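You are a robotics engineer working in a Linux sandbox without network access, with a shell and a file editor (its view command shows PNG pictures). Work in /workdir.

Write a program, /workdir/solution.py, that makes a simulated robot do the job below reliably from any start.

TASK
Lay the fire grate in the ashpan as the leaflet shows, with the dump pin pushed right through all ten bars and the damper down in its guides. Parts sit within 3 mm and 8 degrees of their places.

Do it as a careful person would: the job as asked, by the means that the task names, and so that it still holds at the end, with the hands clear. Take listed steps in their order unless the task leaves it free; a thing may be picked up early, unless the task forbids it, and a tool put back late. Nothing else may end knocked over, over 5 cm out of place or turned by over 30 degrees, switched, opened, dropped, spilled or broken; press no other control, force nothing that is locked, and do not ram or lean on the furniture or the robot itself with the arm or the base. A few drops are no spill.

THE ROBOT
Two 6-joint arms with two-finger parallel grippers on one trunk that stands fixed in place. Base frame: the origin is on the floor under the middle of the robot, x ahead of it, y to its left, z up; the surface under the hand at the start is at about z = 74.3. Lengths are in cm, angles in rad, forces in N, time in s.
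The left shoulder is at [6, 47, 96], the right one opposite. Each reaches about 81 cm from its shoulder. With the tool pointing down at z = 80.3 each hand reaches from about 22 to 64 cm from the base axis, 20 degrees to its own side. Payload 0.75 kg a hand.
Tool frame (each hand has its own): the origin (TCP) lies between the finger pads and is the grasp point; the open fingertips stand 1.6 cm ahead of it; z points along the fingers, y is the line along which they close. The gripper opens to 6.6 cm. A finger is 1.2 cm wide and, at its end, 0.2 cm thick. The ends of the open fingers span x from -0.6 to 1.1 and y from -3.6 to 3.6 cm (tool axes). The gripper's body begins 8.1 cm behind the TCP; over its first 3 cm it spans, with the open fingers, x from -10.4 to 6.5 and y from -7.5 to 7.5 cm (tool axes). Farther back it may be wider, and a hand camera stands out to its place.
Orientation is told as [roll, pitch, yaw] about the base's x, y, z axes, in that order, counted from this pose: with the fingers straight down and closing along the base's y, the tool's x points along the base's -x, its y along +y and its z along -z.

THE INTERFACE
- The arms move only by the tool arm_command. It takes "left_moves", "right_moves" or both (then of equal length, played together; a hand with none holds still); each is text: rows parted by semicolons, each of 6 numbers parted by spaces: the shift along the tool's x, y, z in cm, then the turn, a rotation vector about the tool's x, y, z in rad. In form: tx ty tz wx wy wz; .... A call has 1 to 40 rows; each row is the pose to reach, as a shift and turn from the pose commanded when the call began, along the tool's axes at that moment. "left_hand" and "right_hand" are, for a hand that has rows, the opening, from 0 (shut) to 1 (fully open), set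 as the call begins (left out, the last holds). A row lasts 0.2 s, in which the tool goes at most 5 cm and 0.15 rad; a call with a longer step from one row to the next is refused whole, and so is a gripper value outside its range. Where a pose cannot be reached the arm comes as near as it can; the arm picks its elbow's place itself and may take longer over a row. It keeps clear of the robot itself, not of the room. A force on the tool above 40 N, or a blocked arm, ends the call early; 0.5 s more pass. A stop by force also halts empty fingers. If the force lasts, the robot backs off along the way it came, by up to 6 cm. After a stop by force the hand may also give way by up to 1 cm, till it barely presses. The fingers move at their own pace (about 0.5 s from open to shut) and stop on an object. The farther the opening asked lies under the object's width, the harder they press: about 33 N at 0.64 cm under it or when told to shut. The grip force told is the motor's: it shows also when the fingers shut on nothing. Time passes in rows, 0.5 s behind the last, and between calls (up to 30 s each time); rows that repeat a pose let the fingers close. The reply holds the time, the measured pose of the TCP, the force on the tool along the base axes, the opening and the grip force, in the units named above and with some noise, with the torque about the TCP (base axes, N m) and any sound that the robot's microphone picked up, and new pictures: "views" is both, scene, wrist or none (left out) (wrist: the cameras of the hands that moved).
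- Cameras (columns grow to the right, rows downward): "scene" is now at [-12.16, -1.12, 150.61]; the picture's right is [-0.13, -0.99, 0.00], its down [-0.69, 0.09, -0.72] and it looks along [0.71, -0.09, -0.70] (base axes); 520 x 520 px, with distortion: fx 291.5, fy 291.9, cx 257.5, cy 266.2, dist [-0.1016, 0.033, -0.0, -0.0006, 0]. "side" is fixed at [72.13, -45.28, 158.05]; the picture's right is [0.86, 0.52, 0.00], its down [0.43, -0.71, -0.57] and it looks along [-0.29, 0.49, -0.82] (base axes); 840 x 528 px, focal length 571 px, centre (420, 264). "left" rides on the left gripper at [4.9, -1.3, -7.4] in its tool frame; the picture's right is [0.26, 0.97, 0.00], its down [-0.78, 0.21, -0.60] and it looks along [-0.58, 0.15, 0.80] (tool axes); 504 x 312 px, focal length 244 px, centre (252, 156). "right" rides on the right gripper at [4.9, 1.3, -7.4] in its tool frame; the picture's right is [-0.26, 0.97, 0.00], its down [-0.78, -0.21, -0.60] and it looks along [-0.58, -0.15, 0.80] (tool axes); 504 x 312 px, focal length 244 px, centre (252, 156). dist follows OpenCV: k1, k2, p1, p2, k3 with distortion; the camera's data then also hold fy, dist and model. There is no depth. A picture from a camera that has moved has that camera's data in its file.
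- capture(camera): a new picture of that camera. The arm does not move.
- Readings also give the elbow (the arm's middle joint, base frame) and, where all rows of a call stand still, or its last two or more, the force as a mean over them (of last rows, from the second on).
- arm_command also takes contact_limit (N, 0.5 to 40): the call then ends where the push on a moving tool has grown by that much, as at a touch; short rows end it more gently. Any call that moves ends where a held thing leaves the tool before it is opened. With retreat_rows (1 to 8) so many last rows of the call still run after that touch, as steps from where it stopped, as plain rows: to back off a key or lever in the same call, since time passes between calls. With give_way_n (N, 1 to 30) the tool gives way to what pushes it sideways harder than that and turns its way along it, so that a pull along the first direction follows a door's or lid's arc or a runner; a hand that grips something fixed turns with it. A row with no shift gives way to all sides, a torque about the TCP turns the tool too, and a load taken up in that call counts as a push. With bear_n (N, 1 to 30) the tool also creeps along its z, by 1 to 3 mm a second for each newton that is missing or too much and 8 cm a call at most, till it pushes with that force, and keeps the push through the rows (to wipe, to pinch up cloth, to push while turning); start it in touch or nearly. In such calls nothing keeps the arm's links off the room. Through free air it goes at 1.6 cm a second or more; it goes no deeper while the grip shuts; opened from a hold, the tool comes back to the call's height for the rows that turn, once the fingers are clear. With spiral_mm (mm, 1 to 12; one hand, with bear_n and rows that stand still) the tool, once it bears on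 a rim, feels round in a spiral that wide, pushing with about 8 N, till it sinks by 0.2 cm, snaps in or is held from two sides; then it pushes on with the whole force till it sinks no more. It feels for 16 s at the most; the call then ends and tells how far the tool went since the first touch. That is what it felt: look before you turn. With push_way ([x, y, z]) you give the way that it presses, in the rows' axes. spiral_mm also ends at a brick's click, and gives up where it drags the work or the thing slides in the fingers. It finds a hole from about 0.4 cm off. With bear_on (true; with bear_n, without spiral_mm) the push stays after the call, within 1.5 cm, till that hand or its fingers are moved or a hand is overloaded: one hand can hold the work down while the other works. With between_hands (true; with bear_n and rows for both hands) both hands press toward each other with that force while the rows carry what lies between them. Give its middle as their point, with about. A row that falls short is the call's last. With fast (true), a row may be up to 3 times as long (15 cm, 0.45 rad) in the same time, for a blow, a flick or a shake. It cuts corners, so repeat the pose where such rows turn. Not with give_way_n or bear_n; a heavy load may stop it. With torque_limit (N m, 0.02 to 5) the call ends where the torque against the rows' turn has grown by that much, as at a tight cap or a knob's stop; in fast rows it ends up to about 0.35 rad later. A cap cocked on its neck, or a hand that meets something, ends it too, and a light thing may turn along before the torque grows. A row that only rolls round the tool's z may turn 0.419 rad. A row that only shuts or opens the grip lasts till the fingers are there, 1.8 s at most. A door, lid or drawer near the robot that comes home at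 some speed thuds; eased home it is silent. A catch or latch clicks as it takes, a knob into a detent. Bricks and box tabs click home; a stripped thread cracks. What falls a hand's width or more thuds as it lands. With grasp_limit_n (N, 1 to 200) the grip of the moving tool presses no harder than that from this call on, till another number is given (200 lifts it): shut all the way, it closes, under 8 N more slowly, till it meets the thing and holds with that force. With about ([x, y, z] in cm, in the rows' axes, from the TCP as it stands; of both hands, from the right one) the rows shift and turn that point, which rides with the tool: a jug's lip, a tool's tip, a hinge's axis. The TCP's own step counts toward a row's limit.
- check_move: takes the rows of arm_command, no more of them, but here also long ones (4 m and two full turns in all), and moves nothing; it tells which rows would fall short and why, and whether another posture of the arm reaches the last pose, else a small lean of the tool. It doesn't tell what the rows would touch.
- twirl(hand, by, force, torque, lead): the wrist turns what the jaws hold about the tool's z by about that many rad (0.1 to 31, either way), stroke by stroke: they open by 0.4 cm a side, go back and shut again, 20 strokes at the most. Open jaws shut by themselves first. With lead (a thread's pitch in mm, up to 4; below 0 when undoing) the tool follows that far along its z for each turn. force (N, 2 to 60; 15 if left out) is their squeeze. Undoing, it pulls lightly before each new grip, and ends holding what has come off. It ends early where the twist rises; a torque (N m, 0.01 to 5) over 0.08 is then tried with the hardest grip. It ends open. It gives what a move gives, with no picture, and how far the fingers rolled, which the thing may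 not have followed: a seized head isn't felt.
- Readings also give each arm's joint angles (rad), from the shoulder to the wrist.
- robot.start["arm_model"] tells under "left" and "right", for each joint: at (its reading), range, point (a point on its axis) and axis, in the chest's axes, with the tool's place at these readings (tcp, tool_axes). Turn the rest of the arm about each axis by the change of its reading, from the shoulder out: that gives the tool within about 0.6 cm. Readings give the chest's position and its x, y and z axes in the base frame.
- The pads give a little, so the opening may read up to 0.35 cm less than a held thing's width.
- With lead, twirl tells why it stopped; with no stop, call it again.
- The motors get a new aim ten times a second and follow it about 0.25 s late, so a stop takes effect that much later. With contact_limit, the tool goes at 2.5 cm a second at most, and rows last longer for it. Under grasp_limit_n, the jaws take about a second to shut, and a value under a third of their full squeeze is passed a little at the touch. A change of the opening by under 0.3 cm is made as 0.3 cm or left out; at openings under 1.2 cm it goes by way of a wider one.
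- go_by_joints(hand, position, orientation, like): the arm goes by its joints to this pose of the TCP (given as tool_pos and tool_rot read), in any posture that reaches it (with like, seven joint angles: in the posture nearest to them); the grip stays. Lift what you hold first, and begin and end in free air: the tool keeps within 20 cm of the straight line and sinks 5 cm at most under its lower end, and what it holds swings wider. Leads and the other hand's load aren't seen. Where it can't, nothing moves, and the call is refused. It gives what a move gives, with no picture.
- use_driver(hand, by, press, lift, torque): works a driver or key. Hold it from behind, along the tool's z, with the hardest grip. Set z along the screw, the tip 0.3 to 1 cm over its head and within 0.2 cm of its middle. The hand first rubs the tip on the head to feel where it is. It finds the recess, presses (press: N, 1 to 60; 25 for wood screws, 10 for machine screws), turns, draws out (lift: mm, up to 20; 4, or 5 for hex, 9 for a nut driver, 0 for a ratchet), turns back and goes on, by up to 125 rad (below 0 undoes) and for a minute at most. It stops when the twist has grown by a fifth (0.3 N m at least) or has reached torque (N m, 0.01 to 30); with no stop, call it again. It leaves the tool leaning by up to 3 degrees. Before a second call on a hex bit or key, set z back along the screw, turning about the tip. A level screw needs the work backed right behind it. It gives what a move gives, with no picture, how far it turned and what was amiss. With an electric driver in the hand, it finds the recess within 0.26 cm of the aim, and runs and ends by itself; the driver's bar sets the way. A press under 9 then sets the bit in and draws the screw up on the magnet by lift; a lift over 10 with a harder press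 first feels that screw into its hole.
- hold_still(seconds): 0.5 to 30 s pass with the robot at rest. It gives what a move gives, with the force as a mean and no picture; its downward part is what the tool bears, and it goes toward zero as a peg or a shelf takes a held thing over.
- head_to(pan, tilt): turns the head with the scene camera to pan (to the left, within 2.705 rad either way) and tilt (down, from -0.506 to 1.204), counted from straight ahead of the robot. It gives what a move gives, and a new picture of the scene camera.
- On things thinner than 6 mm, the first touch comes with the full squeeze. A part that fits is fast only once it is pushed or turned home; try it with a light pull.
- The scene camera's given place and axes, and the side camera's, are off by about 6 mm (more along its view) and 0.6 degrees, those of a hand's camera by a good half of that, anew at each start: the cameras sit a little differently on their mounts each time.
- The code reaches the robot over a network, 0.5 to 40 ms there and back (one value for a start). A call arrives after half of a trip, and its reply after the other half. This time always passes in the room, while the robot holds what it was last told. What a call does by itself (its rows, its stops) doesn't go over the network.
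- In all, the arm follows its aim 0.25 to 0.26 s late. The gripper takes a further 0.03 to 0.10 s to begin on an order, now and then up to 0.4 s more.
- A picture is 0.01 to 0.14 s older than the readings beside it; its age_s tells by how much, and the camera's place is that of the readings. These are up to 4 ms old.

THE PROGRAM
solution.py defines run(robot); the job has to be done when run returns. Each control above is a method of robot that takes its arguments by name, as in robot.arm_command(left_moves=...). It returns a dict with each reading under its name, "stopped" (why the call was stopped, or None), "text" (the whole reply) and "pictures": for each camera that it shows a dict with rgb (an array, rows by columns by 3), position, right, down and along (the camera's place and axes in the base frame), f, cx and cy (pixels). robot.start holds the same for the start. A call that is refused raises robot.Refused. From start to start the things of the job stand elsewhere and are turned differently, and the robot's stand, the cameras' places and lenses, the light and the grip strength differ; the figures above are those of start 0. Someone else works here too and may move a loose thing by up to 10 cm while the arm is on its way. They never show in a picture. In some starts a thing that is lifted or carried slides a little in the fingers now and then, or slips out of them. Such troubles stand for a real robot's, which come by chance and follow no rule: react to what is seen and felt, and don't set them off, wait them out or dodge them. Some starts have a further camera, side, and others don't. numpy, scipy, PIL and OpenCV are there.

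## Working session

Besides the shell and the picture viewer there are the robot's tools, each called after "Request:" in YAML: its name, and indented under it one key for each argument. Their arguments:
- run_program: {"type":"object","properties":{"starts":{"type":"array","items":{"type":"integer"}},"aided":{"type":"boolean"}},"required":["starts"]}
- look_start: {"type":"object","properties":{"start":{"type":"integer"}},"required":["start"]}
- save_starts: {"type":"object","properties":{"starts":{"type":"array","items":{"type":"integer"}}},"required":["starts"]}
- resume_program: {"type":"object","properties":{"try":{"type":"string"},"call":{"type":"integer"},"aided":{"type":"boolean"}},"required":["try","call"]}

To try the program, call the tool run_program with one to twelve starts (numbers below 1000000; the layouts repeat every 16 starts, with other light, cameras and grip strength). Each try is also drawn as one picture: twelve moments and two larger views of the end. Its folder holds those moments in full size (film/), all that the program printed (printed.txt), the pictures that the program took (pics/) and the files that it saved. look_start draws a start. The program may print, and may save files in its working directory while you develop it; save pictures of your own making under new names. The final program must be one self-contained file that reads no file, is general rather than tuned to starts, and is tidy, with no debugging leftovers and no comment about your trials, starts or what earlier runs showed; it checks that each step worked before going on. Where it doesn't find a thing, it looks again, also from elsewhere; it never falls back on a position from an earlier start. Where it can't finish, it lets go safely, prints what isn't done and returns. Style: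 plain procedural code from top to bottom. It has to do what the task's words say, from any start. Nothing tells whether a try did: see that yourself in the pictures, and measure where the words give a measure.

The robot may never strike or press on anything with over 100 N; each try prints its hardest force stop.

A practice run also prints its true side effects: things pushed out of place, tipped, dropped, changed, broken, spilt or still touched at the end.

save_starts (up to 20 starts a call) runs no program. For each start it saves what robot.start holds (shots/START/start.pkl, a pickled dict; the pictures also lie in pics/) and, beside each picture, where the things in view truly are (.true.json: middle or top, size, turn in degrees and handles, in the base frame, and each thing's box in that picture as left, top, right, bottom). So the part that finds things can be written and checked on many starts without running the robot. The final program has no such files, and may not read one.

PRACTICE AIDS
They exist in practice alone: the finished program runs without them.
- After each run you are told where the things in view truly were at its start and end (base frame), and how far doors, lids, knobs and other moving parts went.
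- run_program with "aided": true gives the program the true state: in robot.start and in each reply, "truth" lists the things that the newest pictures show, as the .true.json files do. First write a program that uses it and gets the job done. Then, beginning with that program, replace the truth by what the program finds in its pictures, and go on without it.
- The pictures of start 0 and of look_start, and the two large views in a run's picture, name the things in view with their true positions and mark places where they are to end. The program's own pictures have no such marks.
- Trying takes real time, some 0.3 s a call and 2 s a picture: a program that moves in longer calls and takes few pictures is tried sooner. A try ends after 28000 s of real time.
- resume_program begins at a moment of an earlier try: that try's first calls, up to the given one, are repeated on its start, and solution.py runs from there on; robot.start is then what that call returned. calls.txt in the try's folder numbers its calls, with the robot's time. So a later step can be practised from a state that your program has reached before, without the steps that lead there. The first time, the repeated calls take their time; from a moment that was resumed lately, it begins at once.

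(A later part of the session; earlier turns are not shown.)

Request:
run_program:
  starts: [124,125,126,127,128,129,130,131,132,133,134,135]

```text
start 124: the program ran to its end; ended at 757 s after 487 calls; force stops 0; side effects: none; picture: runs/056_start124/film.png
truly, at the start (base frame, cm): notched bearer middle [58.5, 18.5, 77.4], turned -90.0 degrees; notched bearer middle [58.5, -8.5, 77.4], turned -90.0 degrees; fire bar middle [46.0, 17.8, 76.7], turned -90.0 degrees; fire bar middle [46.0, 20.7, 76.7], turned -90.0 degrees; fire bar middle [46.0, 23.6, 76.7], turned -90.0 degrees; fire bar middle [46.0, 26.5, 76.7], turned -90.0 degrees; fire bar middle [46.0, 29.4, 76.7], turned -90.0 degrees; fire bar middle [46.0, -7.8, 76.7], turned -90.0 degrees; fire bar middle [46.0, -10.7, 76.7], turned -90.0 degrees; fire bar middle [46.0, -13.6, 76.7], turned -90.0 degrees; fire bar middle [46.0, -16.5, 76.7], turned -90.0 degrees; fire bar middle [46.0, -19.4, 76.7], turned -90.0 degrees; damper middle [33.5, -3.4, 76.3], turned 99.0 degrees; dump pin middle [33.4, 18.5, 77.2], turned 0.0 degrees; ashpan middle [45.6, 5.0, 79.0], turned -90.0 degrees; grate kit board middle [46.0, 5.0, 75.9], turned -90.0 degrees
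truly, at the end (base frame, cm): notched bearer middle [50.1, 5.0, 79.6], turned -90.0 degrees; notched bearer middle [42.1, 5.0, 79.6], turned -90.0 degrees; fire bar middle [45.9, 5.8, 81.3], turned -90.0 degrees; fire bar middle [45.9, 7.5, 81.3], turned -90.0 degrees; fire bar middle [46.0, 9.2, 81.3], turned -90.0 degrees; fire bar middle [45.9, 10.9, 81.3], turned -90.0 degrees; fire bar middle [45.9, 12.5, 81.3], turned -90.0 degrees; fire bar middle [46.0, 4.2, 81.3], turned -90.0 degrees; fire bar middle [46.0, 2.6, 81.3], turned -90.0 degrees; fire bar middle [46.0, 0.9, 81.3], turned -90.0 degrees; fire bar middle [46.0, -0.8, 81.3], turned -90.0 degrees; fire bar middle [46.0, -2.4, 81.3], turned -90.0 degrees; damper middle [38.0, 5.1, 78.2], turned -90.0 degrees; dump pin middle [46.0, 5.1, 81.2], turned 1.0 degrees; grease cup middle [32.5, 36.5, 75.8], turned -90.0 degrees; grease cup middle [32.5, 43.5, 75.8], turned -90.0 degrees
The grate is laid, the pin pushed through and the damper down.

start 125: the program ran to its end; ended at 677 s after 450 calls; force stops 0; side effects: none; picture: runs/056_start125/film.png
truly, at the start (base frame, cm): notched bearer middle [58.5, 13.5, 77.4], turned -90.0 degrees; notched bearer middle [58.5, -13.5, 77.4], turned -90.0 degrees; fire bar middle [46.0, 12.8, 76.7], turned -90.0 degrees; fire bar middle [46.0, 15.7, 76.7], turned -90.0 degrees; fire bar middle [46.0, 18.6, 76.7], turned -90.0 degrees; fire bar middle [46.0, 21.5, 76.7], turned -90.0 degrees; fire bar middle [46.0, 24.4, 76.7], turned -90.0 degrees; fire bar middle [46.0, -12.8, 76.7], turned -90.0 degrees; fire bar middle [46.0, -15.7, 76.7], turned -90.0 degrees; fire bar middle [46.0, -18.6, 76.7], turned -90.0 degrees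; fire bar middle [46.0, -21.5, 76.7], turned -90.0 degrees; fire bar middle [46.0, -24.4, 76.7], turned -90.0 degrees; damper middle [33.4, -15.0, 77.7], turned -90.0 degrees; dump pin middle [33.4, 13.5, 77.2], turned 0.0 degrees; ashpan middle [45.6, 0.0, 79.0], turned -90.0 degrees; grate kit board middle [46.0, 0.0, 75.9], turned -90.0 degrees
truly, at the end (base frame, cm): notched bearer middle [50.1, 0.1, 79.6], turned -90.0 degrees; notched bearer middle [42.1, 0.1, 79.6], turned -90.0 degrees; fire bar middle [46.3, 0.9, 81.3], turned -90.0 degrees; fire bar middle [46.2, 2.6, 81.3], turned -90.0 degrees; fire bar middle [46.1, 4.2, 81.3], turned -90.0 degrees; fire bar middle [46.3, 5.9, 81.3], turned -90.0 degrees; fire bar middle [46.2, 7.5, 81.3], turned -90.0 degrees; fire bar middle [46.2, -0.7, 81.3], turned -90.0 degrees; fire bar middle [46.1, -2.4, 81.3], turned -90.0 degrees; fire bar middle [46.1, -4.0, 81.3], turned -90.0 degrees; fire bar middle [46.1, -5.7, 81.3], turned -90.0 degrees; fire bar middle [46.0, -7.4, 81.3], turned -90.0 degrees; damper middle [38.1, 0.1, 78.2], turned -90.0 degrees; dump pin middle [46.2, 0.2, 81.2], turned 180.0 degrees; engine lamp middle [32.3, 45.0, 77.3], turned -90.0 degrees; grease cup middle [32.5, 38.5, 75.8], turned -90.0 degrees
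The grate is laid, the pin pushed through and the damper down.

start 126: the program ran to its end; ended at 1235 s after 622 calls; force stops 0; side effects: none; picture: runs/056_start126/film.png
truly, at the start (base frame, cm): notched bearer middle [58.5, 13.5, 77.4], turned -90.0 degrees; notched bearer middle [58.5, -13.5, 77.4], turned -90.0 degrees; fire bar middle [46.0, 12.8, 76.7], turned -90.0 degrees; fire bar middle [46.0, 15.7, 76.7], turned -90.0 degrees; fire bar middle [46.0, 18.6, 76.7], turned -90.0 degrees; fire bar middle [46.0, 21.5, 76.7], turned -90.0 degrees; fire bar middle [46.0, 24.4, 76.7], turned -90.0 degrees; fire bar middle [43.2, -11.2, 76.7], turned 92.0 degrees; fire bar middle [46.0, -15.7, 76.7], turned -90.0 degrees; fire bar middle [46.0, -18.6, 76.7], turned -90.0 degrees; fire bar middle [46.0, -21.5, 76.7], turned -90.0 degrees; fire bar middle [46.0, -24.4, 76.7], turned -90.0 degrees; damper middle [33.4, -15.0, 77.7], turned -90.0 degrees; dump pin middle [33.4, 13.5, 77.2], turned 0.0 degrees; safety valve middle [40.5, 31.5, 76.9], turned -90.0 degrees; ashpan middle [45.6, 0.0, 79.0], turned -90.0 degrees
truly, at the end (base frame, cm): notched bearer middle [50.0, -0.1, 79.6], turned -90.0 degrees; notched bearer middle [42.0, 0.0, 79.6], turned -90.0 degrees; fire bar middle [45.9, 7.4, 81.3], turned -90.0 degrees; fire bar middle [45.8, 2.5, 81.3], turned -90.0 degrees; fire bar middle [45.8, 0.8, 81.3], turned -90.0 degrees; fire bar middle [45.8, 4.1, 81.3], turned -90.0 degrees; fire bar middle [46.0, 5.8, 81.3], turned -90.0 degrees; fire bar middle [45.9, -0.9, 81.3], turned 90.0 degrees; fire bar middle [45.9, -2.5, 81.3], turned -90.0 degrees; fire bar middle [45.9, -4.2, 81.3], turned -90.0 degrees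; fire bar middle [45.8, -5.8, 81.3], turned -90.0 degrees; fire bar middle [45.9, -7.5, 81.3], turned -90.0 degrees; damper middle [37.9, 0.0, 78.2], turned -90.0 degrees; dump pin middle [45.9, 0.0, 81.2], turned 0.0 degrees; engine lamp middle [32.3, 45.0, 77.3], turned -90.0 degrees; grease cup middle [32.5, 38.5, 75.8], turned -90.0 degrees
The grate is laid, the pin pushed through and the damper down.

start 127: the program ran to its end; ended at 726 s after 485 calls; force stops 0; side effects: none; picture: runs/056_start127/film.png
truly, at the start (base frame, cm): notched bearer middle [58.5, 18.5, 77.4], turned -90.0 degrees; notched bearer middle [58.5, -8.5, 77.4], turned -90.0 degrees; fire bar middle [46.0, 17.8, 76.7], turned -90.0 degrees; fire bar middle [46.0, 20.7, 76.7], turned -90.0 degrees; fire bar middle [46.0, 23.6, 76.7], turned -90.0 degrees; fire bar middle [46.0, 26.5, 76.7], turned -90.0 degrees; fire bar middle [46.0, 29.4, 76.7], turned -90.0 degrees; fire bar middle [46.0, -7.8, 76.7], turned -90.0 degrees; fire bar middle [46.0, -10.7, 76.7], turned -90.0 degrees; fire bar middle [46.0, -13.6, 76.7], turned -90.0 degrees; fire bar middle [46.0, -16.5, 76.7], turned -90.0 degrees; fire bar middle [46.0, -19.4, 76.7], turned -90.0 degrees; damper middle [33.6, -2.7, 77.7], turned -92.0 degrees; dump pin middle [33.4, 18.5, 77.2], turned 0.0 degrees; ashpan middle [45.6, 5.0, 79.0], turned -90.0 degrees; safety valve middle [40.5, 36.5, 76.9], turned -90.0 degrees
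truly, at the end (base frame, cm): notched bearer middle [50.0, 5.1, 79.6], turned -90.0 degrees; notched bearer middle [42.0, 5.1, 79.6], turned -90.0 degrees; fire bar middle [46.1, 5.9, 81.3], turned -90.0 degrees; fire bar middle [45.9, 7.5, 81.3], turned -90.0 degrees; fire bar middle [45.9, 9.2, 81.3], turned -90.0 degrees; fire bar middle [46.0, 10.8, 81.3], turned -90.0 degrees; fire bar middle [46.0, 12.6, 81.3], turned -90.0 degrees; fire bar middle [46.1, 4.2, 81.3], turned -90.0 degrees; fire bar middle [46.1, 2.5, 81.3], turned -90.0 degrees; fire bar middle [46.1, 0.9, 81.3], turned -90.0 degrees; fire bar middle [46.0, -0.7, 81.3], turned -90.0 degrees; fire bar middle [46.0, -2.4, 81.3], turned -90.0 degrees; damper middle [38.0, 5.1, 78.2], turned -90.0 degrees; dump pin middle [46.0, 5.1, 81.2], turned 1.0 degrees; grease cup middle [32.5, 36.5, 75.8], turned -90.0 degrees; grease cup middle [32.5, 43.5, 75.8], turned -90.0 degrees
The grate is laid, the pin pushed through and the damper down.

start 128: the program ran to its end; ended at 746 s after 472 calls; force stops 0; side effects: none; picture: runs/056_start128/film.png
truly, at the start (base frame, cm): notched bearer middle [58.5, 13.5, 77.4], turned -90.0 degrees; notched bearer middle [58.5, -13.5, 77.4], turned -90.0 degrees; fire bar middle [46.0, 12.8, 76.7], turned -90.0 degrees; fire bar middle [46.0, 15.7, 76.7], turned -90.0 degrees; fire bar middle [46.0, 18.6, 76.7], turned -90.0 degrees; fire bar middle [46.0, 21.5, 76.7], turned -90.0 degrees; fire bar middle [46.0, 24.4, 76.7], turned -90.0 degrees; fire bar middle [46.0, -12.8, 76.7], turned -90.0 degrees; fire bar middle [46.0, -15.7, 76.7], turned -90.0 degrees; fire bar middle [46.0, -18.6, 76.7], turned -90.0 degrees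; fire bar middle [46.0, -21.5, 76.7], turned -90.0 degrees; fire bar middle [46.0, -24.4, 76.7], turned -90.0 degrees; damper middle [32.9, -10.9, 77.4], turned 52.0 degrees; dump pin middle [33.4, 13.5, 77.2], turned 0.0 degrees; safety valve middle [40.5, 31.5, 76.9], turned -90.0 degrees; grease cup middle [32.5, 31.5, 75.8], turned -90.0 degrees
truly, at the end (base frame, cm): notched bearer middle [42.0, 0.0, 79.6], turned -90.0 degrees; notched bearer middle [50.0, 0.1, 79.6], turned -90.0 degrees; fire bar middle [46.0, 0.8, 81.3], turned -89.0 degrees; fire bar middle [46.0, 2.5, 81.3], turned -89.0 degrees; fire bar middle [45.9, 4.2, 81.3], turned -89.0 degrees; fire bar middle [45.9, 5.8, 81.3], turned -89.0 degrees; fire bar middle [46.0, 7.5, 81.3], turned -90.0 degrees; fire bar middle [46.1, -0.8, 81.3], turned -89.0 degrees; fire bar middle [46.1, -2.5, 81.3], turned -89.0 degrees; fire bar middle [46.0, -4.1, 81.3], turned -89.0 degrees; fire bar middle [46.1, -5.8, 81.3], turned -89.0 degrees; fire bar middle [46.1, -7.5, 81.3], turned -89.0 degrees; damper middle [38.0, -0.1, 78.2], turned -90.0 degrees; dump pin middle [46.1, 0.1, 81.2], turned -179.0 degrees; engine lamp middle [32.3, 45.0, 77.3], turned -90.0 degrees; grease cup middle [32.5, 38.5, 75.8], turned -90.0 degrees
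The grate is laid, the pin pushed through and the damper down.

start 129: the program ran to its end; ended at 844 s after 558 calls; force stops 2, the hardest at 48 N; side effects: none; picture: runs/056_start129/film.png
truly, at the start (base frame, cm): notched bearer middle [58.5, 13.5, 77.4], turned -90.0 degrees; notched bearer middle [58.5, -13.5, 77.4], turned -90.0 degrees; fire bar middle [46.0, 12.8, 76.7], turned -90.0 degrees; fire bar middle [46.0, 15.7, 76.7], turned -90.0 degrees; fire bar middle [46.0, 18.6, 76.7], turned -90.0 degrees; fire bar middle [46.0, 21.5, 76.7], turned -90.0 degrees; fire bar middle [46.0, 24.4, 76.7], turned -90.0 degrees; fire bar middle [46.0, -12.8, 76.7], turned -90.0 degrees; fire bar middle [46.0, -15.7, 76.7], turned -90.0 degrees; fire bar middle [46.0, -18.6, 76.7], turned -90.0 degrees; fire bar middle [46.0, -21.5, 76.7], turned -90.0 degrees; fire bar middle [46.0, -24.4, 76.7], turned -90.0 degrees; damper middle [30.8, -11.3, 76.0], turned 93.0 degrees; dump pin middle [33.4, 13.5, 77.2], turned 0.0 degrees; ashpan middle [45.6, 0.0, 79.0], turned -90.0 degrees; safety valve middle [40.5, 31.5, 76.9], turned -90.0 degrees
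truly, at the end (base frame, cm): notched bearer middle [50.0, 0.0, 79.6], turned -90.0 degrees; notched bearer middle [42.1, 0.0, 79.6], turned -90.0 degrees; fire bar middle [46.1, 0.8, 81.3], turned -90.0 degrees; fire bar middle [46.0, 2.4, 81.3], turned -90.0 degrees; fire bar middle [46.1, 4.2, 81.3], turned -90.0 degrees; fire bar middle [46.0, 5.8, 81.3], turned -90.0 degrees; fire bar middle [46.1, 7.4, 81.3], turned -90.0 degrees; fire bar middle [46.1, -0.9, 81.3], turned -90.0 degrees; fire bar middle [46.0, -2.5, 81.3], turned -90.0 degrees; fire bar middle [46.1, -4.2, 81.3], turned -90.0 degrees; fire bar middle [46.1, -5.8, 81.3], turned -90.0 degrees; fire bar middle [46.0, -7.5, 81.3], turned -90.0 degrees; damper middle [38.0, 0.0, 78.2], turned -90.0 degrees; dump pin middle [46.1, 0.1, 81.2], turned 0.0 degrees; engine lamp middle [32.3, 45.0, 77.3], turned -90.0 degrees; grease cup middle [32.5, 38.5, 75.8], turned -90.0 degrees
The grate is laid, the pin pushed through and the damper down.

start 130: the program ran to its end; ended at 757 s after 482 calls; force stops 0; side effects: none; picture: runs/056_start130/film.png
truly, at the start (base frame, cm): notched bearer middle [58.5, 8.5, 77.4], turned -90.0 degrees; notched bearer middle [58.5, -18.5, 77.4], turned -90.0 degrees; fire bar middle [46.0, 7.8, 76.7], turned -90.0 degrees; fire bar middle [46.0, 10.7, 76.7], turned -90.0 degrees; fire bar middle [46.0, 13.6, 76.7], turned -90.0 degrees; fire bar middle [46.0, 16.5, 76.7], turned -90.0 degrees; fire bar middle [46.0, 19.4, 76.7], turned -90.0 degrees; fire bar middle [46.0, -17.8, 76.7], turned -90.0 degrees; fire bar middle [46.0, -20.7, 76.7], turned -90.0 degrees; fire bar middle [46.0, -23.6, 76.7], turned -90.0 degrees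; fire bar middle [46.0, -26.5, 76.7], turned -90.0 degrees; fire bar middle [46.0, -29.4, 76.7], turned -90.0 degrees; damper middle [27.9, -19.4, 75.7], turned -40.0 degrees; dump pin middle [33.4, 8.5, 77.2], turned 0.0 degrees; grease cup middle [32.5, 26.5, 75.8], turned -90.0 degrees; safety valve middle [40.5, 26.5, 76.9], turned -90.0 degrees
truly, at the end (base frame, cm): notched bearer middle [42.0, -5.0, 79.6], turned -90.0 degrees; notched bearer middle [50.0, -5.0, 79.6], turned -90.0 degrees; fire bar middle [46.1, -4.1, 81.3], turned -90.0 degrees; fire bar middle [46.0, -2.5, 81.3], turned -90.0 degrees; fire bar middle [46.0, -0.8, 81.3], turned -90.0 degrees; fire bar middle [45.9, 0.8, 81.3], turned -90.0 degrees; fire bar middle [46.0, 2.5, 81.3], turned -90.0 degrees; fire bar middle [46.1, -5.8, 81.3], turned -90.0 degrees; fire bar middle [46.1, -7.5, 81.3], turned -90.0 degrees; fire bar middle [46.0, -9.1, 81.3], turned -90.0 degrees; fire bar middle [46.1, -10.8, 81.3], turned -90.0 degrees; fire bar middle [46.0, -12.5, 81.3], turned -90.0 degrees; damper middle [38.0, -5.0, 78.2], turned -90.0 degrees; dump pin middle [46.1, -4.9, 81.2], turned -180.0 degrees; engine lamp middle [32.3, 40.0, 77.3], turned -90.0 degrees; grease cup middle [32.5, 33.5, 75.8], turned -90.0 degrees
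The grate is laid, the pin pushed through and the damper down.

start 131: the program ran to its end; ended at 977 s after 565 calls; force stops 0; side effects: none; picture: runs/056_start131/film.png
truly, at the start (base frame, cm): notched bearer middle [63.5, 8.5, 77.4], turned -90.0 degrees; notched bearer middle [63.5, -18.5, 77.4], turned -90.0 degrees; fire bar middle [51.0, 7.8, 76.7], turned -90.0 degrees; fire bar middle [51.0, 10.7, 76.7], turned -90.0 degrees; fire bar middle [51.0, 13.6, 76.7], turned -90.0 degrees; fire bar middle [51.0, 16.5, 76.7], turned -90.0 degrees; fire bar middle [48.4, 23.3, 74.6], turned 90.0 degrees; fire bar middle [51.0, -17.8, 76.7], turned -90.0 degrees; fire bar middle [51.0, -20.7, 76.7], turned -90.0 degrees; fire bar middle [51.0, -23.6, 76.7], turned -90.0 degrees; fire bar middle [51.0, -26.5, 76.7], turned -90.0 degrees; fire bar middle [51.0, -29.4, 76.7], turned -90.0 degrees; damper middle [38.0, -15.4, 77.4], turned 59.0 degrees; dump pin middle [38.4, 8.5, 77.2], turned 0.0 degrees; grease cup middle [37.5, 26.5, 75.8], turned -90.0 degrees; safety valve middle [45.5, 26.5, 76.9], turned -90.0 degrees
truly, at the end (base frame, cm): notched bearer middle [47.0, -5.0, 79.6], turned -90.0 degrees; notched bearer middle [55.0, -5.0, 79.6], turned -90.0 degrees; fire bar middle [50.9, -4.2, 81.3], turned -90.0 degrees; fire bar middle [51.1, -2.5, 81.3], turned -90.0 degrees; fire bar middle [51.1, -0.9, 81.3], turned -90.0 degrees; fire bar middle [50.9, 0.8, 81.3], turned -90.0 degrees; fire bar middle [50.9, 2.5, 81.3], turned 90.0 degrees; fire bar middle [51.0, -5.9, 81.3], turned -90.0 degrees; fire bar middle [50.9, -7.5, 81.3], turned -90.0 degrees; fire bar middle [50.9, -9.2, 81.3], turned -90.0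 degrees; fire bar middle [51.0, -10.8, 81.3], turned -90.0 degrees; fire bar middle [51.0, -12.5, 81.3], turned -90.0 degrees; damper middle [43.0, -5.1, 78.2], turned -90.0 degrees; dump pin middle [51.0, -4.9, 81.2], turned -180.0 degrees; engine lamp middle [37.3, 40.0, 77.3], turned -90.0 degrees; grease cup middle [37.5, 33.5, 75.8], turned -90.0 degrees
The grate is laid, the pin pushed through and the damper down.

start 132: the program ran to its end; ended at 912 s after 534 calls; force stops 11, the hardest at 40 N; side effects: none; picture: runs/056_start132/film.png
truly, at the start (base frame, cm): notched bearer middle [68.5, 18.5, 77.4], turned -90.0 degrees; notched bearer middle [68.5, -8.5, 77.4], turned -90.0 degrees; fire bar middle [56.0, 17.8, 76.7], turned -90.0 degrees; fire bar middle [56.0, 20.7, 76.7], turned -90.0 degrees; fire bar middle [56.0, 23.6, 76.7], turned -90.0 degrees; fire bar middle [56.0, 26.5, 76.7], turned -90.0 degrees; fire bar middle [56.0, 29.4, 76.7], turned -90.0 degrees; fire bar middle [56.0, -7.8, 76.7], turned -90.0 degrees; fire bar middle [56.0, -10.7, 76.7], turned -90.0 degrees; fire bar middle [56.0, -13.6, 76.7], turned -90.0 degrees; fire bar middle [56.0, -16.5, 76.7], turned -90.0 degrees; fire bar middle [56.0, -19.4, 76.7], turned -90.0 degrees; damper middle [37.5, -2.6, 75.1], turned -110.0 degrees; dump pin middle [43.4, 18.5, 77.2], turned 0.0 degrees; grease cup middle [42.5, 36.5, 75.8], turned -90.0 degrees; safety valve middle [50.5, 36.5, 76.9], turned -90.0 degrees
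truly, at the end (base frame, cm): notched bearer middle [60.1, 5.2, 79.6], turned -90.0 degrees; notched bearer middle [52.1, 5.1, 79.6], turned -90.0 degrees; fire bar middle [56.0, 6.0, 81.3], turned -90.0 degrees; fire bar middle [56.2, 7.7, 81.3], turned -90.0 degrees; fire bar middle [56.2, 9.3, 81.3], turned -89.0 degrees; fire bar middle [56.1, 11.0, 81.3], turned -89.0 degrees; fire bar middle [56.0, 12.6, 81.3], turned -90.0 degrees; fire bar middle [56.1, 4.3, 81.3], turned -90.0 degrees; fire bar middle [56.1, 2.7, 81.3], turned -90.0 degrees; fire bar middle [56.1, 1.0, 81.3], turned -90.0 degrees; fire bar middle [56.2, -0.6, 81.3], turned -90.0 degrees; fire bar middle [56.1, -2.3, 81.3], turned -90.0 degrees; damper middle [48.1, 5.1, 78.2], turned -90.0 degrees; dump pin middle [56.1, 5.2, 81.2], turned 1.0 degrees; grease cup middle [42.5, 43.5, 75.8], turned -90.0 degrees; grease cup middle [42.5, 36.5, 75.8], turned -90.0 degrees
The grate is laid, the pin pushed through and the damper down.

start 133: the program ran to its end; ended at 714 s after 462 calls; force stops 0; side effects: none; picture: runs/056_start133/film.png
truly, at the start (base frame, cm): notched bearer middle [58.5, 13.5, 77.4], turned -90.0 degrees; notched bearer middle [58.5, -13.5, 77.4], turned -90.0 degrees; fire bar middle [46.0, 12.8, 76.7], turned -90.0 degrees; fire bar middle [46.0, 15.7, 76.7], turned -90.0 degrees; fire bar middle [46.0, 18.6, 76.7], turned -90.0 degrees; fire bar middle [46.0, 21.5, 76.7], turned -90.0 degrees; fire bar middle [46.0, 24.4, 76.7], turned -90.0 degrees; fire bar middle [46.0, -12.8, 76.7], turned -90.0 degrees; fire bar middle [46.0, -15.7, 76.7], turned -90.0 degrees; fire bar middle [46.0, -18.6, 76.7], turned -90.0 degrees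; fire bar middle [46.0, -21.5, 76.7], turned -90.0 degrees; fire bar middle [46.0, -24.4, 76.7], turned -90.0 degrees; damper middle [32.7, -12.4, 77.3], turned 97.0 degrees; dump pin middle [33.4, 13.5, 77.2], turned 0.0 degrees; ashpan middle [45.6, 0.0, 79.0], turned -90.0 degrees; grate kit board middle [46.0, 0.0, 75.9], turned -90.0 degrees
truly, at the end (base frame, cm): notched bearer middle [50.1, 0.0, 79.6], turned -91.0 degrees; notched bearer middle [42.2, 0.0, 79.6], turned -90.0 degrees; fire bar middle [46.1, 0.8, 81.3], turned -90.0 degrees; fire bar middle [46.3, 2.5, 81.3], turned -90.0 degrees; fire bar middle [46.2, 4.2, 81.3], turned -90.0 degrees; fire bar middle [46.1, 5.8, 81.3], turned -90.0 degrees; fire bar middle [46.1, 7.5, 81.3], turned -90.0 degrees; fire bar middle [46.2, -0.9, 81.3], turned -90.0 degrees; fire bar middle [46.1, -2.5, 81.3], turned -90.0 degrees; fire bar middle [46.1, -4.2, 81.3], turned -90.0 degrees; fire bar middle [46.1, -5.8, 81.3], turned -90.0 degrees; fire bar middle [46.1, -7.5, 81.3], turned -90.0 degrees; damper middle [38.1, 0.0, 78.2], turned -91.0 degrees; dump pin middle [46.2, 0.1, 81.2], turned 0.0 degrees; engine lamp middle [32.3, 45.0, 77.3], turned -90.0 degrees; grease cup middle [32.5, 38.5, 75.8], turned -90.0 degrees
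The grate is laid, the pin pushed through and the damper down.

start 134: the program ran to its end; ended at 758 s after 483 calls; force stops 0; side effects: none; picture: runs/056_start134/film.png
truly, at the start (base frame, cm): notched bearer middle [58.5, 8.5, 77.4], turned -90.0 degrees; notched bearer middle [58.5, -18.5, 77.4], turned -90.0 degrees; fire bar middle [46.0, 7.8, 76.7], turned -90.0 degrees; fire bar middle [46.0, 10.7, 76.7], turned -90.0 degrees; fire bar middle [46.0, 13.6, 76.7], turned -90.0 degrees; fire bar middle [46.0, 16.5, 76.7], turned -90.0 degrees; fire bar middle [46.0, 19.4, 76.7], turned -90.0 degrees; fire bar middle [46.0, -17.8, 76.7], turned -90.0 degrees; fire bar middle [46.0, -20.7, 76.7], turned -90.0 degrees; fire bar middle [46.0, -23.6, 76.7], turned -90.0 degrees; fire bar middle [46.0, -26.5, 76.7], turned -90.0 degrees; fire bar middle [46.0, -29.4, 76.7], turned -90.0 degrees; damper middle [30.6, -15.3, 76.2], turned 120.0 degrees; dump pin middle [33.4, 8.5, 77.2], turned 0.0 degrees; grease cup middle [32.5, 26.5, 75.8], turned -90.0 degrees; safety valve middle [40.5, 26.5, 76.9], turned -90.0 degrees
truly, at the end (base frame, cm): notched bearer middle [42.0, -5.0, 79.6], turned -90.0 degrees; notched bearer middle [50.1, -5.0, 79.6], turned -90.0 degrees; fire bar middle [46.0, -4.2, 81.3], turned -89.0 degrees; fire bar middle [46.0, -2.5, 81.3], turned -90.0 degrees; fire bar middle [45.9, -0.9, 81.3], turned -90.0 degrees; fire bar middle [45.9, 0.8, 81.3], turned -90.0 degrees; fire bar middle [45.9, 2.5, 81.3], turned -90.0 degrees; fire bar middle [46.0, -5.8, 81.3], turned -89.0 degrees; fire bar middle [46.1, -7.5, 81.3], turned -90.0 degrees; fire bar middle [46.1, -9.1, 81.3], turned -90.0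 degrees; fire bar middle [46.0, -10.8, 81.3], turned -90.0 degrees; fire bar middle [46.0, -12.5, 81.3], turned -90.0 degrees; damper middle [38.0, -5.0, 78.2], turned -90.0 degrees; dump pin middle [46.0, -4.9, 81.2], turned 1.0 degrees; engine lamp middle [32.3, 40.0, 77.3], turned -90.0 degrees; grease cup middle [32.5, 33.5, 75.8], turned -90.0 degrees
The grate is laid, the pin pushed through and the damper down.

start 135: the program ran to its end; ended at 751 s after 474 calls; force stops 0; side effects: none; picture: runs/056_start135/film.png
truly, at the start (base frame, cm): notched bearer middle [58.5, 18.5, 77.4], turned -90.0 degrees; notched bearer middle [58.5, -8.5, 77.4], turned -90.0 degrees; fire bar middle [46.0, 17.8, 76.7], turned -90.0 degrees; fire bar middle [46.0, 20.7, 76.7], turned -90.0 degrees; fire bar middle [46.0, 23.6, 76.7], turned -90.0 degrees; fire bar middle [46.0, 26.5, 76.7], turned -90.0 degrees; fire bar middle [46.0, 29.4, 76.7], turned -90.0 degrees; fire bar middle [46.0, -7.8, 76.7], turned -90.0 degrees; fire bar middle [46.0, -10.7, 76.7], turned -90.0 degrees; fire bar middle [46.0, -13.6, 76.7], turned -90.0 degrees; fire bar middle [46.0, -16.5, 76.7], turned -90.0 degrees; fire bar middle [46.0, -19.4, 76.7], turned -90.0 degrees; damper middle [32.4, -3.1, 76.3], turned 58.0 degrees; dump pin middle [33.4, 18.5, 77.2], turned 0.0 degrees; ashpan middle [45.6, 5.0, 79.0], turned -90.0 degrees; grate kit board middle [46.0, 5.0, 75.9], turned -90.0 degrees
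truly, at the end (base frame, cm): notched bearer middle [50.0, 5.0, 79.6], turned -90.0 degrees; notched bearer middle [42.0, 5.0, 79.6], turned -90.0 degrees; fire bar middle [46.0, 5.8, 81.3], turned -90.0 degrees; fire bar middle [45.9, 7.4, 81.3], turned -90.0 degrees; fire bar middle [46.0, 9.2, 81.3], turned -90.0 degrees; fire bar middle [46.0, 10.8, 81.3], turned -90.0 degrees; fire bar middle [45.9, 12.4, 81.3], turned -90.0 degrees; fire bar middle [46.1, 4.2, 81.3], turned -90.0 degrees; fire bar middle [46.1, 2.5, 81.3], turned -90.0 degrees; fire bar middle [46.0, 0.9, 81.3], turned -90.0 degrees; fire bar middle [46.1, -0.9, 81.3], turned -90.0 degrees; fire bar middle [46.0, -2.5, 81.3], turned -90.0 degrees; damper middle [38.0, 5.1, 78.2], turned -90.0 degrees; dump pin middle [46.0, 5.1, 81.2], turned 0.0 degrees; grease cup middle [32.5, 43.5, 75.8], turned -90.0 degrees; grease cup middle [32.5, 36.5, 75.8], turned -90.0 degrees
The grate is laid, the pin pushed through and the damper down.
```

```bash
cd /workdir && ls runs/056_start132 && head -5 runs/056_start132/calls.txt | cut -c1-300 && grep -n -i "force\|stop" runs/056_start132/calls.txt | cut -c1-260 | head -40; echo ----; grep -n -i "force\|stop" runs/056_start129/calls.txt | cut -c1-260 | head -20
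```

```text
calls.txt
film
film.png
pics
printed.txt
solution.py
1 1.2 s head_to
2 2.2 s go_by_joints
3 3.0 s go_by_joints
4 7.6 s arm_command
5 9.9 s arm_command
----
```

View /workdir/runs/056_start132/film.png

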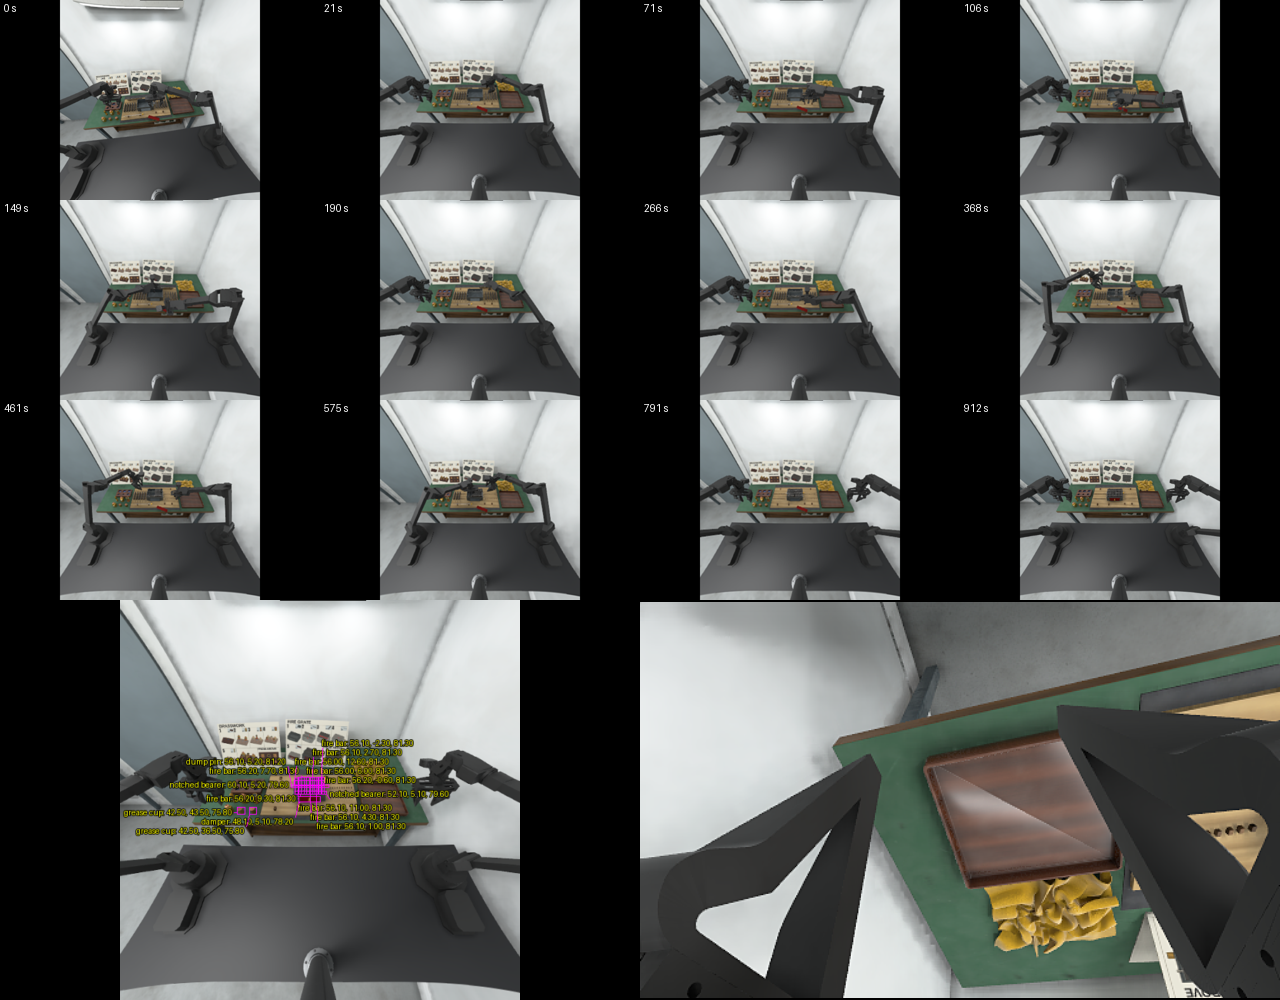

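```bash
cd /workdir && cat build.sh && cat devtail.py | head -120 && wc -l src/*.py
```

```text
#!/bin/sh
cd /workdir; cat src/*.py > solution.py
[ "$1" = final ] || cat devtail.py >> solution.py
python -c "import ast;ast.parse(open('solution.py').read())"


# ---- development wrapper
import pickle, time, traceback, inspect, base64, zlib
np.set_printoptions(precision=3, suppress=True, linewidth=220)
RESUME = None
_D = Record(log=[], trace=[], snaps={}, job=None, truth=[], kit=None, n=-1, views=[], moves=[], t0=time.process_time(), last=None, limit=1500, stress=0, stress_p=dict(bearer=0.3, bar=0.15, pin=0.3, damper=0.25))
def _freeze(job):
    def ref(o): return None if o is None else o.name
    skip = ('errors', 'shape', 'on', 'holds')
    return dict(errors=job.errors.copy(), covariance=job.covariance.astype(np.float32),
                rest={k: v for k, v in vars(job).items() if k in ('board', 'clutter')}, drift=job.board_drift[:48, :48].astype(np.float32) if hasattr(job, 'board_drift') else None,
                arms=[pickle.loads(pickle.dumps({k: v for k, v in vars(a).items() if k not in skip})) for a in job.arms],
                things=[dict(pickle.loads(pickle.dumps({k: v for k, v in vars(t).items() if k not in skip})), on=ref(t.on)) for t in job.things])
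def _thaw(state, robot=None):
    job = Record(robot=robot, dice=np.random.default_rng(0), errors=state['errors'].copy(), covariance=state['covariance'].astype(float) + 1e-10 * np.eye(len(state['errors'])), **state['rest'])
    job.arms = [Record(**a) for a in pickle.loads(pickle.dumps(state['arms']))]; job.things = [Record(**t) for t in pickle.loads(pickle.dumps(state['things']))]
    named = {o.name: o for o in job.arms + job.things}
    for o in job.arms + job.things: o.errors = job.errors[o.slot]
    for t in job.things: t.shape, t.on = SHAPES[t.kind], named.get(t.on)
    job.pan = job.things[0]; job.board_drift = 0 * job.covariance
    if state.get('drift') is not None: job.board_drift[:48, :48] = state['drift']
    for a in job.arms: vars(a).setdefault('halted', False)
    for t in job.things: vars(t).setdefault('credit', 0); vars(t).setdefault('failures', 0); vars(t).setdefault('missing', False); vars(t).setdefault('missed', [])
    return job
def _stack():
    f = inspect.currentframe(); out = []
    while f:
        n = f.f_code.co_name
        if f.f_globals is globals() and n[0] not in '_<' and n not in ('run', 'send', 'snap', 'look', 'follow', 'call'): out.append(n)
        f = f.f_back
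    return '/'.join(out[::-1][-3:])
def _say(*a): _D.trace.append(' '.join(map(str, (_D.n,) + a)))
def _tru(t, p):
    if _D.kit is None or not _D.truth: return ''
    name = {'bar': 'fire bar', 'bearer': 'notched bearer', 'pin': 'dump pin', 'damper': 'damper', 'pan': 'ashpan'}[t.kind]
    c = apply(p, t.shape.middle if t.kind in ('pan', 'damper') else np.zeros(3))
    C = [np.array(x['centre']) - _D.kit - c for x in _D.truth if x['name'] == name]
    return 'truth-est %s' % min(C, key=np.linalg.norm).round(2) if C else ''
def _wrap(robot):
    def method(name):
        def call(**kw):
            _D.n += 1
            if _D.n > _D.limit: raise SystemExit
            try:
                r = getattr(robot, name)(**kw)
            except robot.Refused as e:
                _D.log.append(dict(name=name, kw=kw, refused=str(e))); _say('REFUSED', name, str(e)); raise
            small = dict(r); small['pictures'] = {c: dict(p, rgb=cv2.imencode('.png', p['rgb'])[1]) for c, p in r.get('pictures', {}).items()}
            _D.log.append(dict(name=name, kw=kw, r=small)); _D.last = r
            if r.get('truth'): _D.truth = r['truth']
            if r.get('stopped') or r.get('sound'): _say('EVENT', name, r.get('stopped'), r.get('sound'))
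            return r
        return call
    B = [x for x in robot.start.get('truth', []) if x['name'] == 'grate kit board']
    if B: _D.kit = np.r_[B[0]['centre'][:2], 75.5]
    return Record(start=robot.start, Refused=robot.Refused, **{n: method(n) for n in ('arm_command', 'capture', 'head_to', 'go_by_joints', 'hold_still', 'check_move')})
def _patch():
    G = globals(); _nj, _fo, _so, _sn, _ab = new_job, follow, set_opening, snap, absorb
    def _new_job(robot): _D.job = _nj(robot); return _D.job
    def _follow(job, arm, path, *a, **k):
        j0, c0 = arm.joints, arm.command
        load = load_of(job, arm); where = _stack()
        if _D.stress and load and len(path) > 3 and (where.endswith('lift/glide') or where.startswith('carry')) and _D.rng.random() < _D.stress_p.get(load.kind, 0):
            _D.stress -= 1; n = _D.rng.integers(len(path) * 2 // 3, len(path) + 1) if 'lift' in where else _D.rng.integers(1, len(path))
            _fo(job, arm, path[:n]); _so(job, arm, arm.opening + 1.2); _so(job, arm, 0); arm.halted = True
            print('STRESS', load.name, where, place_of(job, load)[:3, 3]); _say('STRESS', load.name); return False
        ok = _fo(job, arm, path, *a, **k); r = _D.last
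        if not len(path): return ok
        _D.moves.append(dict(arm=arm.name, j0=j0, c0=c0, j1=arm.joints, c1=arm.command, path=np.array(path), ok=ok, load=getattr(load_of(job, arm), 'kind', None), where=_stack()))
        _say(arm.name[0], _stack(), len(path), 'tip', apply(tool_pose(arm), TIP).round(2), 'miss', miss(arm, tool_pose(arm, path[-1]))[:3].round(2), ((path[-1] - arm.joints) * 1e3).round().astype(int), 'o', arm.opening, 't', r['t'], '' if ok else ('STOP', [v for k, v in r.items() if 'reach' in k]))
        return ok
    def _set_opening(job, arm, o, *a, **k):
        ok = _so(job, arm, o, *a, **k)
        _say(arm.name[0], _stack(), 'open', round(o, 2), '->', arm.opening, 'force', _D.last[arm.name + '_finger_force'])
        return ok
    def _snap(job, arm, *a):
        v = _sn(job, arm, *a); v.n = _D.n; return v
    def _absorb(job, views):
        state = _freeze(job); B = [tool_pose(v.arm) for v in views]; P = [place_of(job, t) for t in job.things]; H = {t.name: own_pose(t) for t in job.things if t.on in job.arms}
        res = _ab(job, views); first = len(_D.views)
        for view in views:
            _D.views.append(dict(n=view.n, at=_D.n, arm=view.arm.name, state=state, group=list(range(first, first + len(views))), pixels=None, met=None, after=job.errors.copy(), joints=view.arm.joints))
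        _say(''.join(v.arm.name[0] for v in views), _stack(), 'LOOK', views[0].n, '#%d' % first, '' if all(v.taken for v in views) else 'NOT TAKEN', *[miss(v.arm, b)[:3].round(2) * -1 for v, b in zip(views, B)],
             ' '.join('%s%s:%d/%d' % ('!' if t.share < SEEN else '', t.name.split()[1], t.share * 100, t.shown) for t in job.things if t.shown >= 20))
        for t, old in zip(job.things, P):
            p = place_of(job, t)
            if t.name in H: _say('      held', t.name, 'at', between(np.eye(4), p), 'change', between(H[t.name], own_pose(t)), _tru(t, p))
            elif not t.lost and np.linalg.norm(between(old, p) * (1, 1, 1, 6, 6, 6)) > 0.08 and t.shown >= 20: _say('      moved', t.name, 'to', between(np.eye(4), p), _tru(t, p))
        return res
    G.update(new_job=_new_job, follow=_follow, set_opening=_set_opening, snap=_snap, absorb=_absorb)
    def marked(name, show=False):
        f = G[name]
        def _g(job, *a, **k):
            what = [getattr(x, 'name', x) for x in a if isinstance(x, (Record, str)) and (isinstance(x, str) or hasattr(x, 'name'))]
            if name == 'lay':
                p = a[2]; what += ['seat', a[1][:3, 3].round(1), p.pick.arm.name, '->', p.put.arm.name, 'cost', round(p.cost, 1)]
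            mark(job, name, *what); n0 = _D.n
            r = f(job, *a, **k)
            _say('RESULT', name, *what[:1], r if isinstance(r, (bool, np.bool_)) or r is None else '')
            if show == 'always' or show and not r:
                extra = []
                if name == 'search' and r: extra = [between(np.eye(4), place_of(job, a[0])).round(2), _tru(a[0], place_of(job, a[0]))]
                print(n0, _D.n, name, *what[:1], bool(r), *extra)
            return r
        G[name] = _g
    for name, show in dict(take_stock=False, lay=True, lift=True, set_down='always', rescue='always', survey=True, search='always', hand_over='always', wind_up=False).items(): marked(name, show)
    _bp = best_pose
    def _best_pose(job, views, thing, centre, guesses):
        fit = _bp(job, views, thing, centre, guesses)
        _say('FIT', thing.name, [v.n for v in views], np.round(centre, 1), *((round(fit.score), fit.shown, round(fit.gap, 2), between(np.eye(4), fit.place), _tru(thing, fit.place)) if fit else (None,)))
        return fit
    G['best_pose'] = _best_pose
def mark(job, *text):
    _D.snaps[_D.n] = _freeze(job); _say('MARK', *text, 'cpu', round(time.process_time() - _D.t0))
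_run = run
def run(robot):
    _patch(); _D.rng = np.random.default_rng(int(abs(robot.start['left_tool_pos'][0]) * 100))
    try:
        if RESUME:
    75 src/a_math.py
   164 src/b_shapes.py
   225 src/c_arms.py
   436 src/d_vision.py
    73 src/e_setup.py
   154 src/f_clear.py
   289 src/fb_find.py
   406 src/g_grips.py
   392 src/h_skills.py
   222 src/z_run.py
  2436 total
```

```bash
cd /workdir && sed -n 120,160p devtail.py; ./build.sh; md5sum solution.py
```

```text
        if RESUME:
            _D.n, state, _D.kit = pickle.loads(zlib.decompress(base64.b64decode(RESUME))); _D.log = [None] * (_D.n + 1)
            kit = _D.kit; w = _wrap(robot); _D.kit = kit; _D.job = _thaw(state, w); _D.last = robot.start; resumed(_D.job)
        else:
            _run(_wrap(robot))
    except (Exception, SystemExit):
        print(traceback.format_exc())
    if _D.job: mark(_D.job, 'end')
    print('calls', _D.n, 'cpu', round(time.process_time() - _D.t0), 't', _D.last and _D.last.get('t'))
    open('trace.txt', 'w').write('\n'.join(_D.trace) + '\n')
    pickle.dump(dict(start=robot.start, log=_D.log, views=_D.views, snaps=_D.snaps, kit=_D.kit, moves=_D.moves), open('log.pkl', 'wb'))
5022576a58bc8337486864f2234bdcfc  solution.py
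```

Request:
run_program:
  starts: [132,129]

```text
start 132: the program ran to its end; ended at 1017 s after 529 calls; force stops 10, the hardest at 40 N; side effects: none; picture: runs/057_start132/film.png
truly, at the start (base frame, cm): notched bearer middle [68.5, 18.5, 77.4], turned -90.0 degrees; notched bearer middle [68.5, -8.5, 77.4], turned -90.0 degrees; fire bar middle [56.0, 17.8, 76.7], turned -90.0 degrees; fire bar middle [56.0, 20.7, 76.7], turned -90.0 degrees; fire bar middle [56.0, 23.6, 76.7], turned -90.0 degrees; fire bar middle [56.0, 26.5, 76.7], turned -90.0 degrees; fire bar middle [56.0, 29.4, 76.7], turned -90.0 degrees; fire bar middle [56.0, -7.8, 76.7], turned -90.0 degrees; fire bar middle [56.0, -10.7, 76.7], turned -90.0 degrees; fire bar middle [56.0, -13.6, 76.7], turned -90.0 degrees; fire bar middle [56.0, -16.5, 76.7], turned -90.0 degrees; fire bar middle [56.0, -19.4, 76.7], turned -90.0 degrees; damper middle [37.5, -2.6, 75.1], turned -110.0 degrees; dump pin middle [43.4, 18.5, 77.2], turned 0.0 degrees; grease cup middle [42.5, 36.5, 75.8], turned -90.0 degrees; safety valve middle [50.5, 36.5, 76.9], turned -90.0 degrees
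truly, at the end (base frame, cm): notched bearer middle [60.2, 5.2, 79.6], turned -90.0 degrees; notched bearer middle [52.2, 5.1, 79.6], turned -90.0 degrees; fire bar middle [56.2, 6.0, 81.3], turned -90.0 degrees; fire bar middle [56.2, 7.7, 81.3], turned -90.0 degrees; fire bar middle [56.2, 9.3, 81.3], turned -90.0 degrees; fire bar middle [56.1, 11.0, 81.3], turned -90.0 degrees; fire bar middle [56.1, 12.6, 81.3], turned -90.0 degrees; fire bar middle [56.2, 4.3, 81.3], turned -90.0 degrees; fire bar middle [56.2, 2.7, 81.3], turned -90.0 degrees; fire bar middle [56.1, 1.0, 81.3], turned -90.0 degrees; fire bar middle [56.1, -0.6, 81.3], turned -90.0 degrees; fire bar middle [56.1, -2.3, 81.3], turned -89.0 degrees; damper middle [48.1, 5.3, 78.2], turned -90.0 degrees; dump pin middle [56.1, 5.2, 81.2], turned 0.0 degrees; grease cup middle [42.5, 43.5, 75.8], turned -90.0 degrees; grease cup middle [42.5, 36.5, 75.8], turned -90.0 degrees
26 44 search damper 14 True [-18.26  -7.94   0.53  -0.06  -1.27  -0.41] 
430 431 hand_over damper 14 False
420 431 lay damper 14 False
436 455 search damper 14 True [-12.42  -6.23   0.32   0.45   1.46  -0.44] 
464 465 lift damper 14 False
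455 465 lay damper 14 False
470 481 search damper 14 True [-12.72  -6.59   0.09   0.44   1.52  -0.47] 
The grate is laid, the pin pushed through and the damper down.
calls 528 cpu 324 t 1016.9

start 129: the program ran to its end; ended at 740 s after 483 calls; force stops 0; side effects: none; picture: runs/057_start129/film.png
truly, at the start (base frame, cm): notched bearer middle [58.5, 13.5, 77.4], turned -90.0 degrees; notched bearer middle [58.5, -13.5, 77.4], turned -90.0 degrees; fire bar middle [46.0, 12.8, 76.7], turned -90.0 degrees; fire bar middle [46.0, 15.7, 76.7], turned -90.0 degrees; fire bar middle [46.0, 18.6, 76.7], turned -90.0 degrees; fire bar middle [46.0, 21.5, 76.7], turned -90.0 degrees; fire bar middle [46.0, 24.4, 76.7], turned -90.0 degrees; fire bar middle [46.0, -12.8, 76.7], turned -90.0 degrees; fire bar middle [46.0, -15.7, 76.7], turned -90.0 degrees; fire bar middle [46.0, -18.6, 76.7], turned -90.0 degrees; fire bar middle [46.0, -21.5, 76.7], turned -90.0 degrees; fire bar middle [46.0, -24.4, 76.7], turned -90.0 degrees; damper middle [30.8, -11.3, 76.0], turned 93.0 degrees; dump pin middle [33.4, 13.5, 77.2], turned 0.0 degrees; ashpan middle [45.6, 0.0, 79.0], turned -90.0 degrees; safety valve middle [40.5, 31.5, 76.9], turned -90.0 degrees
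truly, at the end (base frame, cm): notched bearer middle [50.1, 0.0, 79.6], turned -90.0 degrees; notched bearer middle [42.1, 0.0, 79.6], turned -90.0 degrees; fire bar middle [46.1, 0.8, 81.3], turned -90.0 degrees; fire bar middle [46.0, 2.5, 81.3], turned -90.0 degrees; fire bar middle [46.2, 4.2, 81.3], turned -90.0 degrees; fire bar middle [46.0, 5.9, 81.3], turned -90.0 degrees; fire bar middle [46.0, 7.5, 81.3], turned -90.0 degrees; fire bar middle [46.1, -0.8, 81.3], turned -90.0 degrees; fire bar middle [46.0, -2.4, 81.3], turned -90.0 degrees; fire bar middle [46.0, -4.1, 81.3], turned -90.0 degrees; fire bar middle [46.0, -5.8, 81.3], turned -90.0 degrees; fire bar middle [46.1, -7.4, 81.3], turned -90.0 degrees; damper middle [38.0, 0.1, 78.2], turned -90.0 degrees; dump pin middle [46.1, 0.1, 81.2], turned 0.0 degrees; engine lamp middle [32.3, 45.0, 77.3], turned -90.0 degrees; grease cup middle [32.5, 38.5, 75.8], turned -90.0 degrees
26 43 search damper 14 True [-16.16 -11.34   0.88  -0.57  -0.02  -3.04] 
The grate is laid, the pin pushed through and the damper down.
calls 482 cpu 163 t 739.6
```

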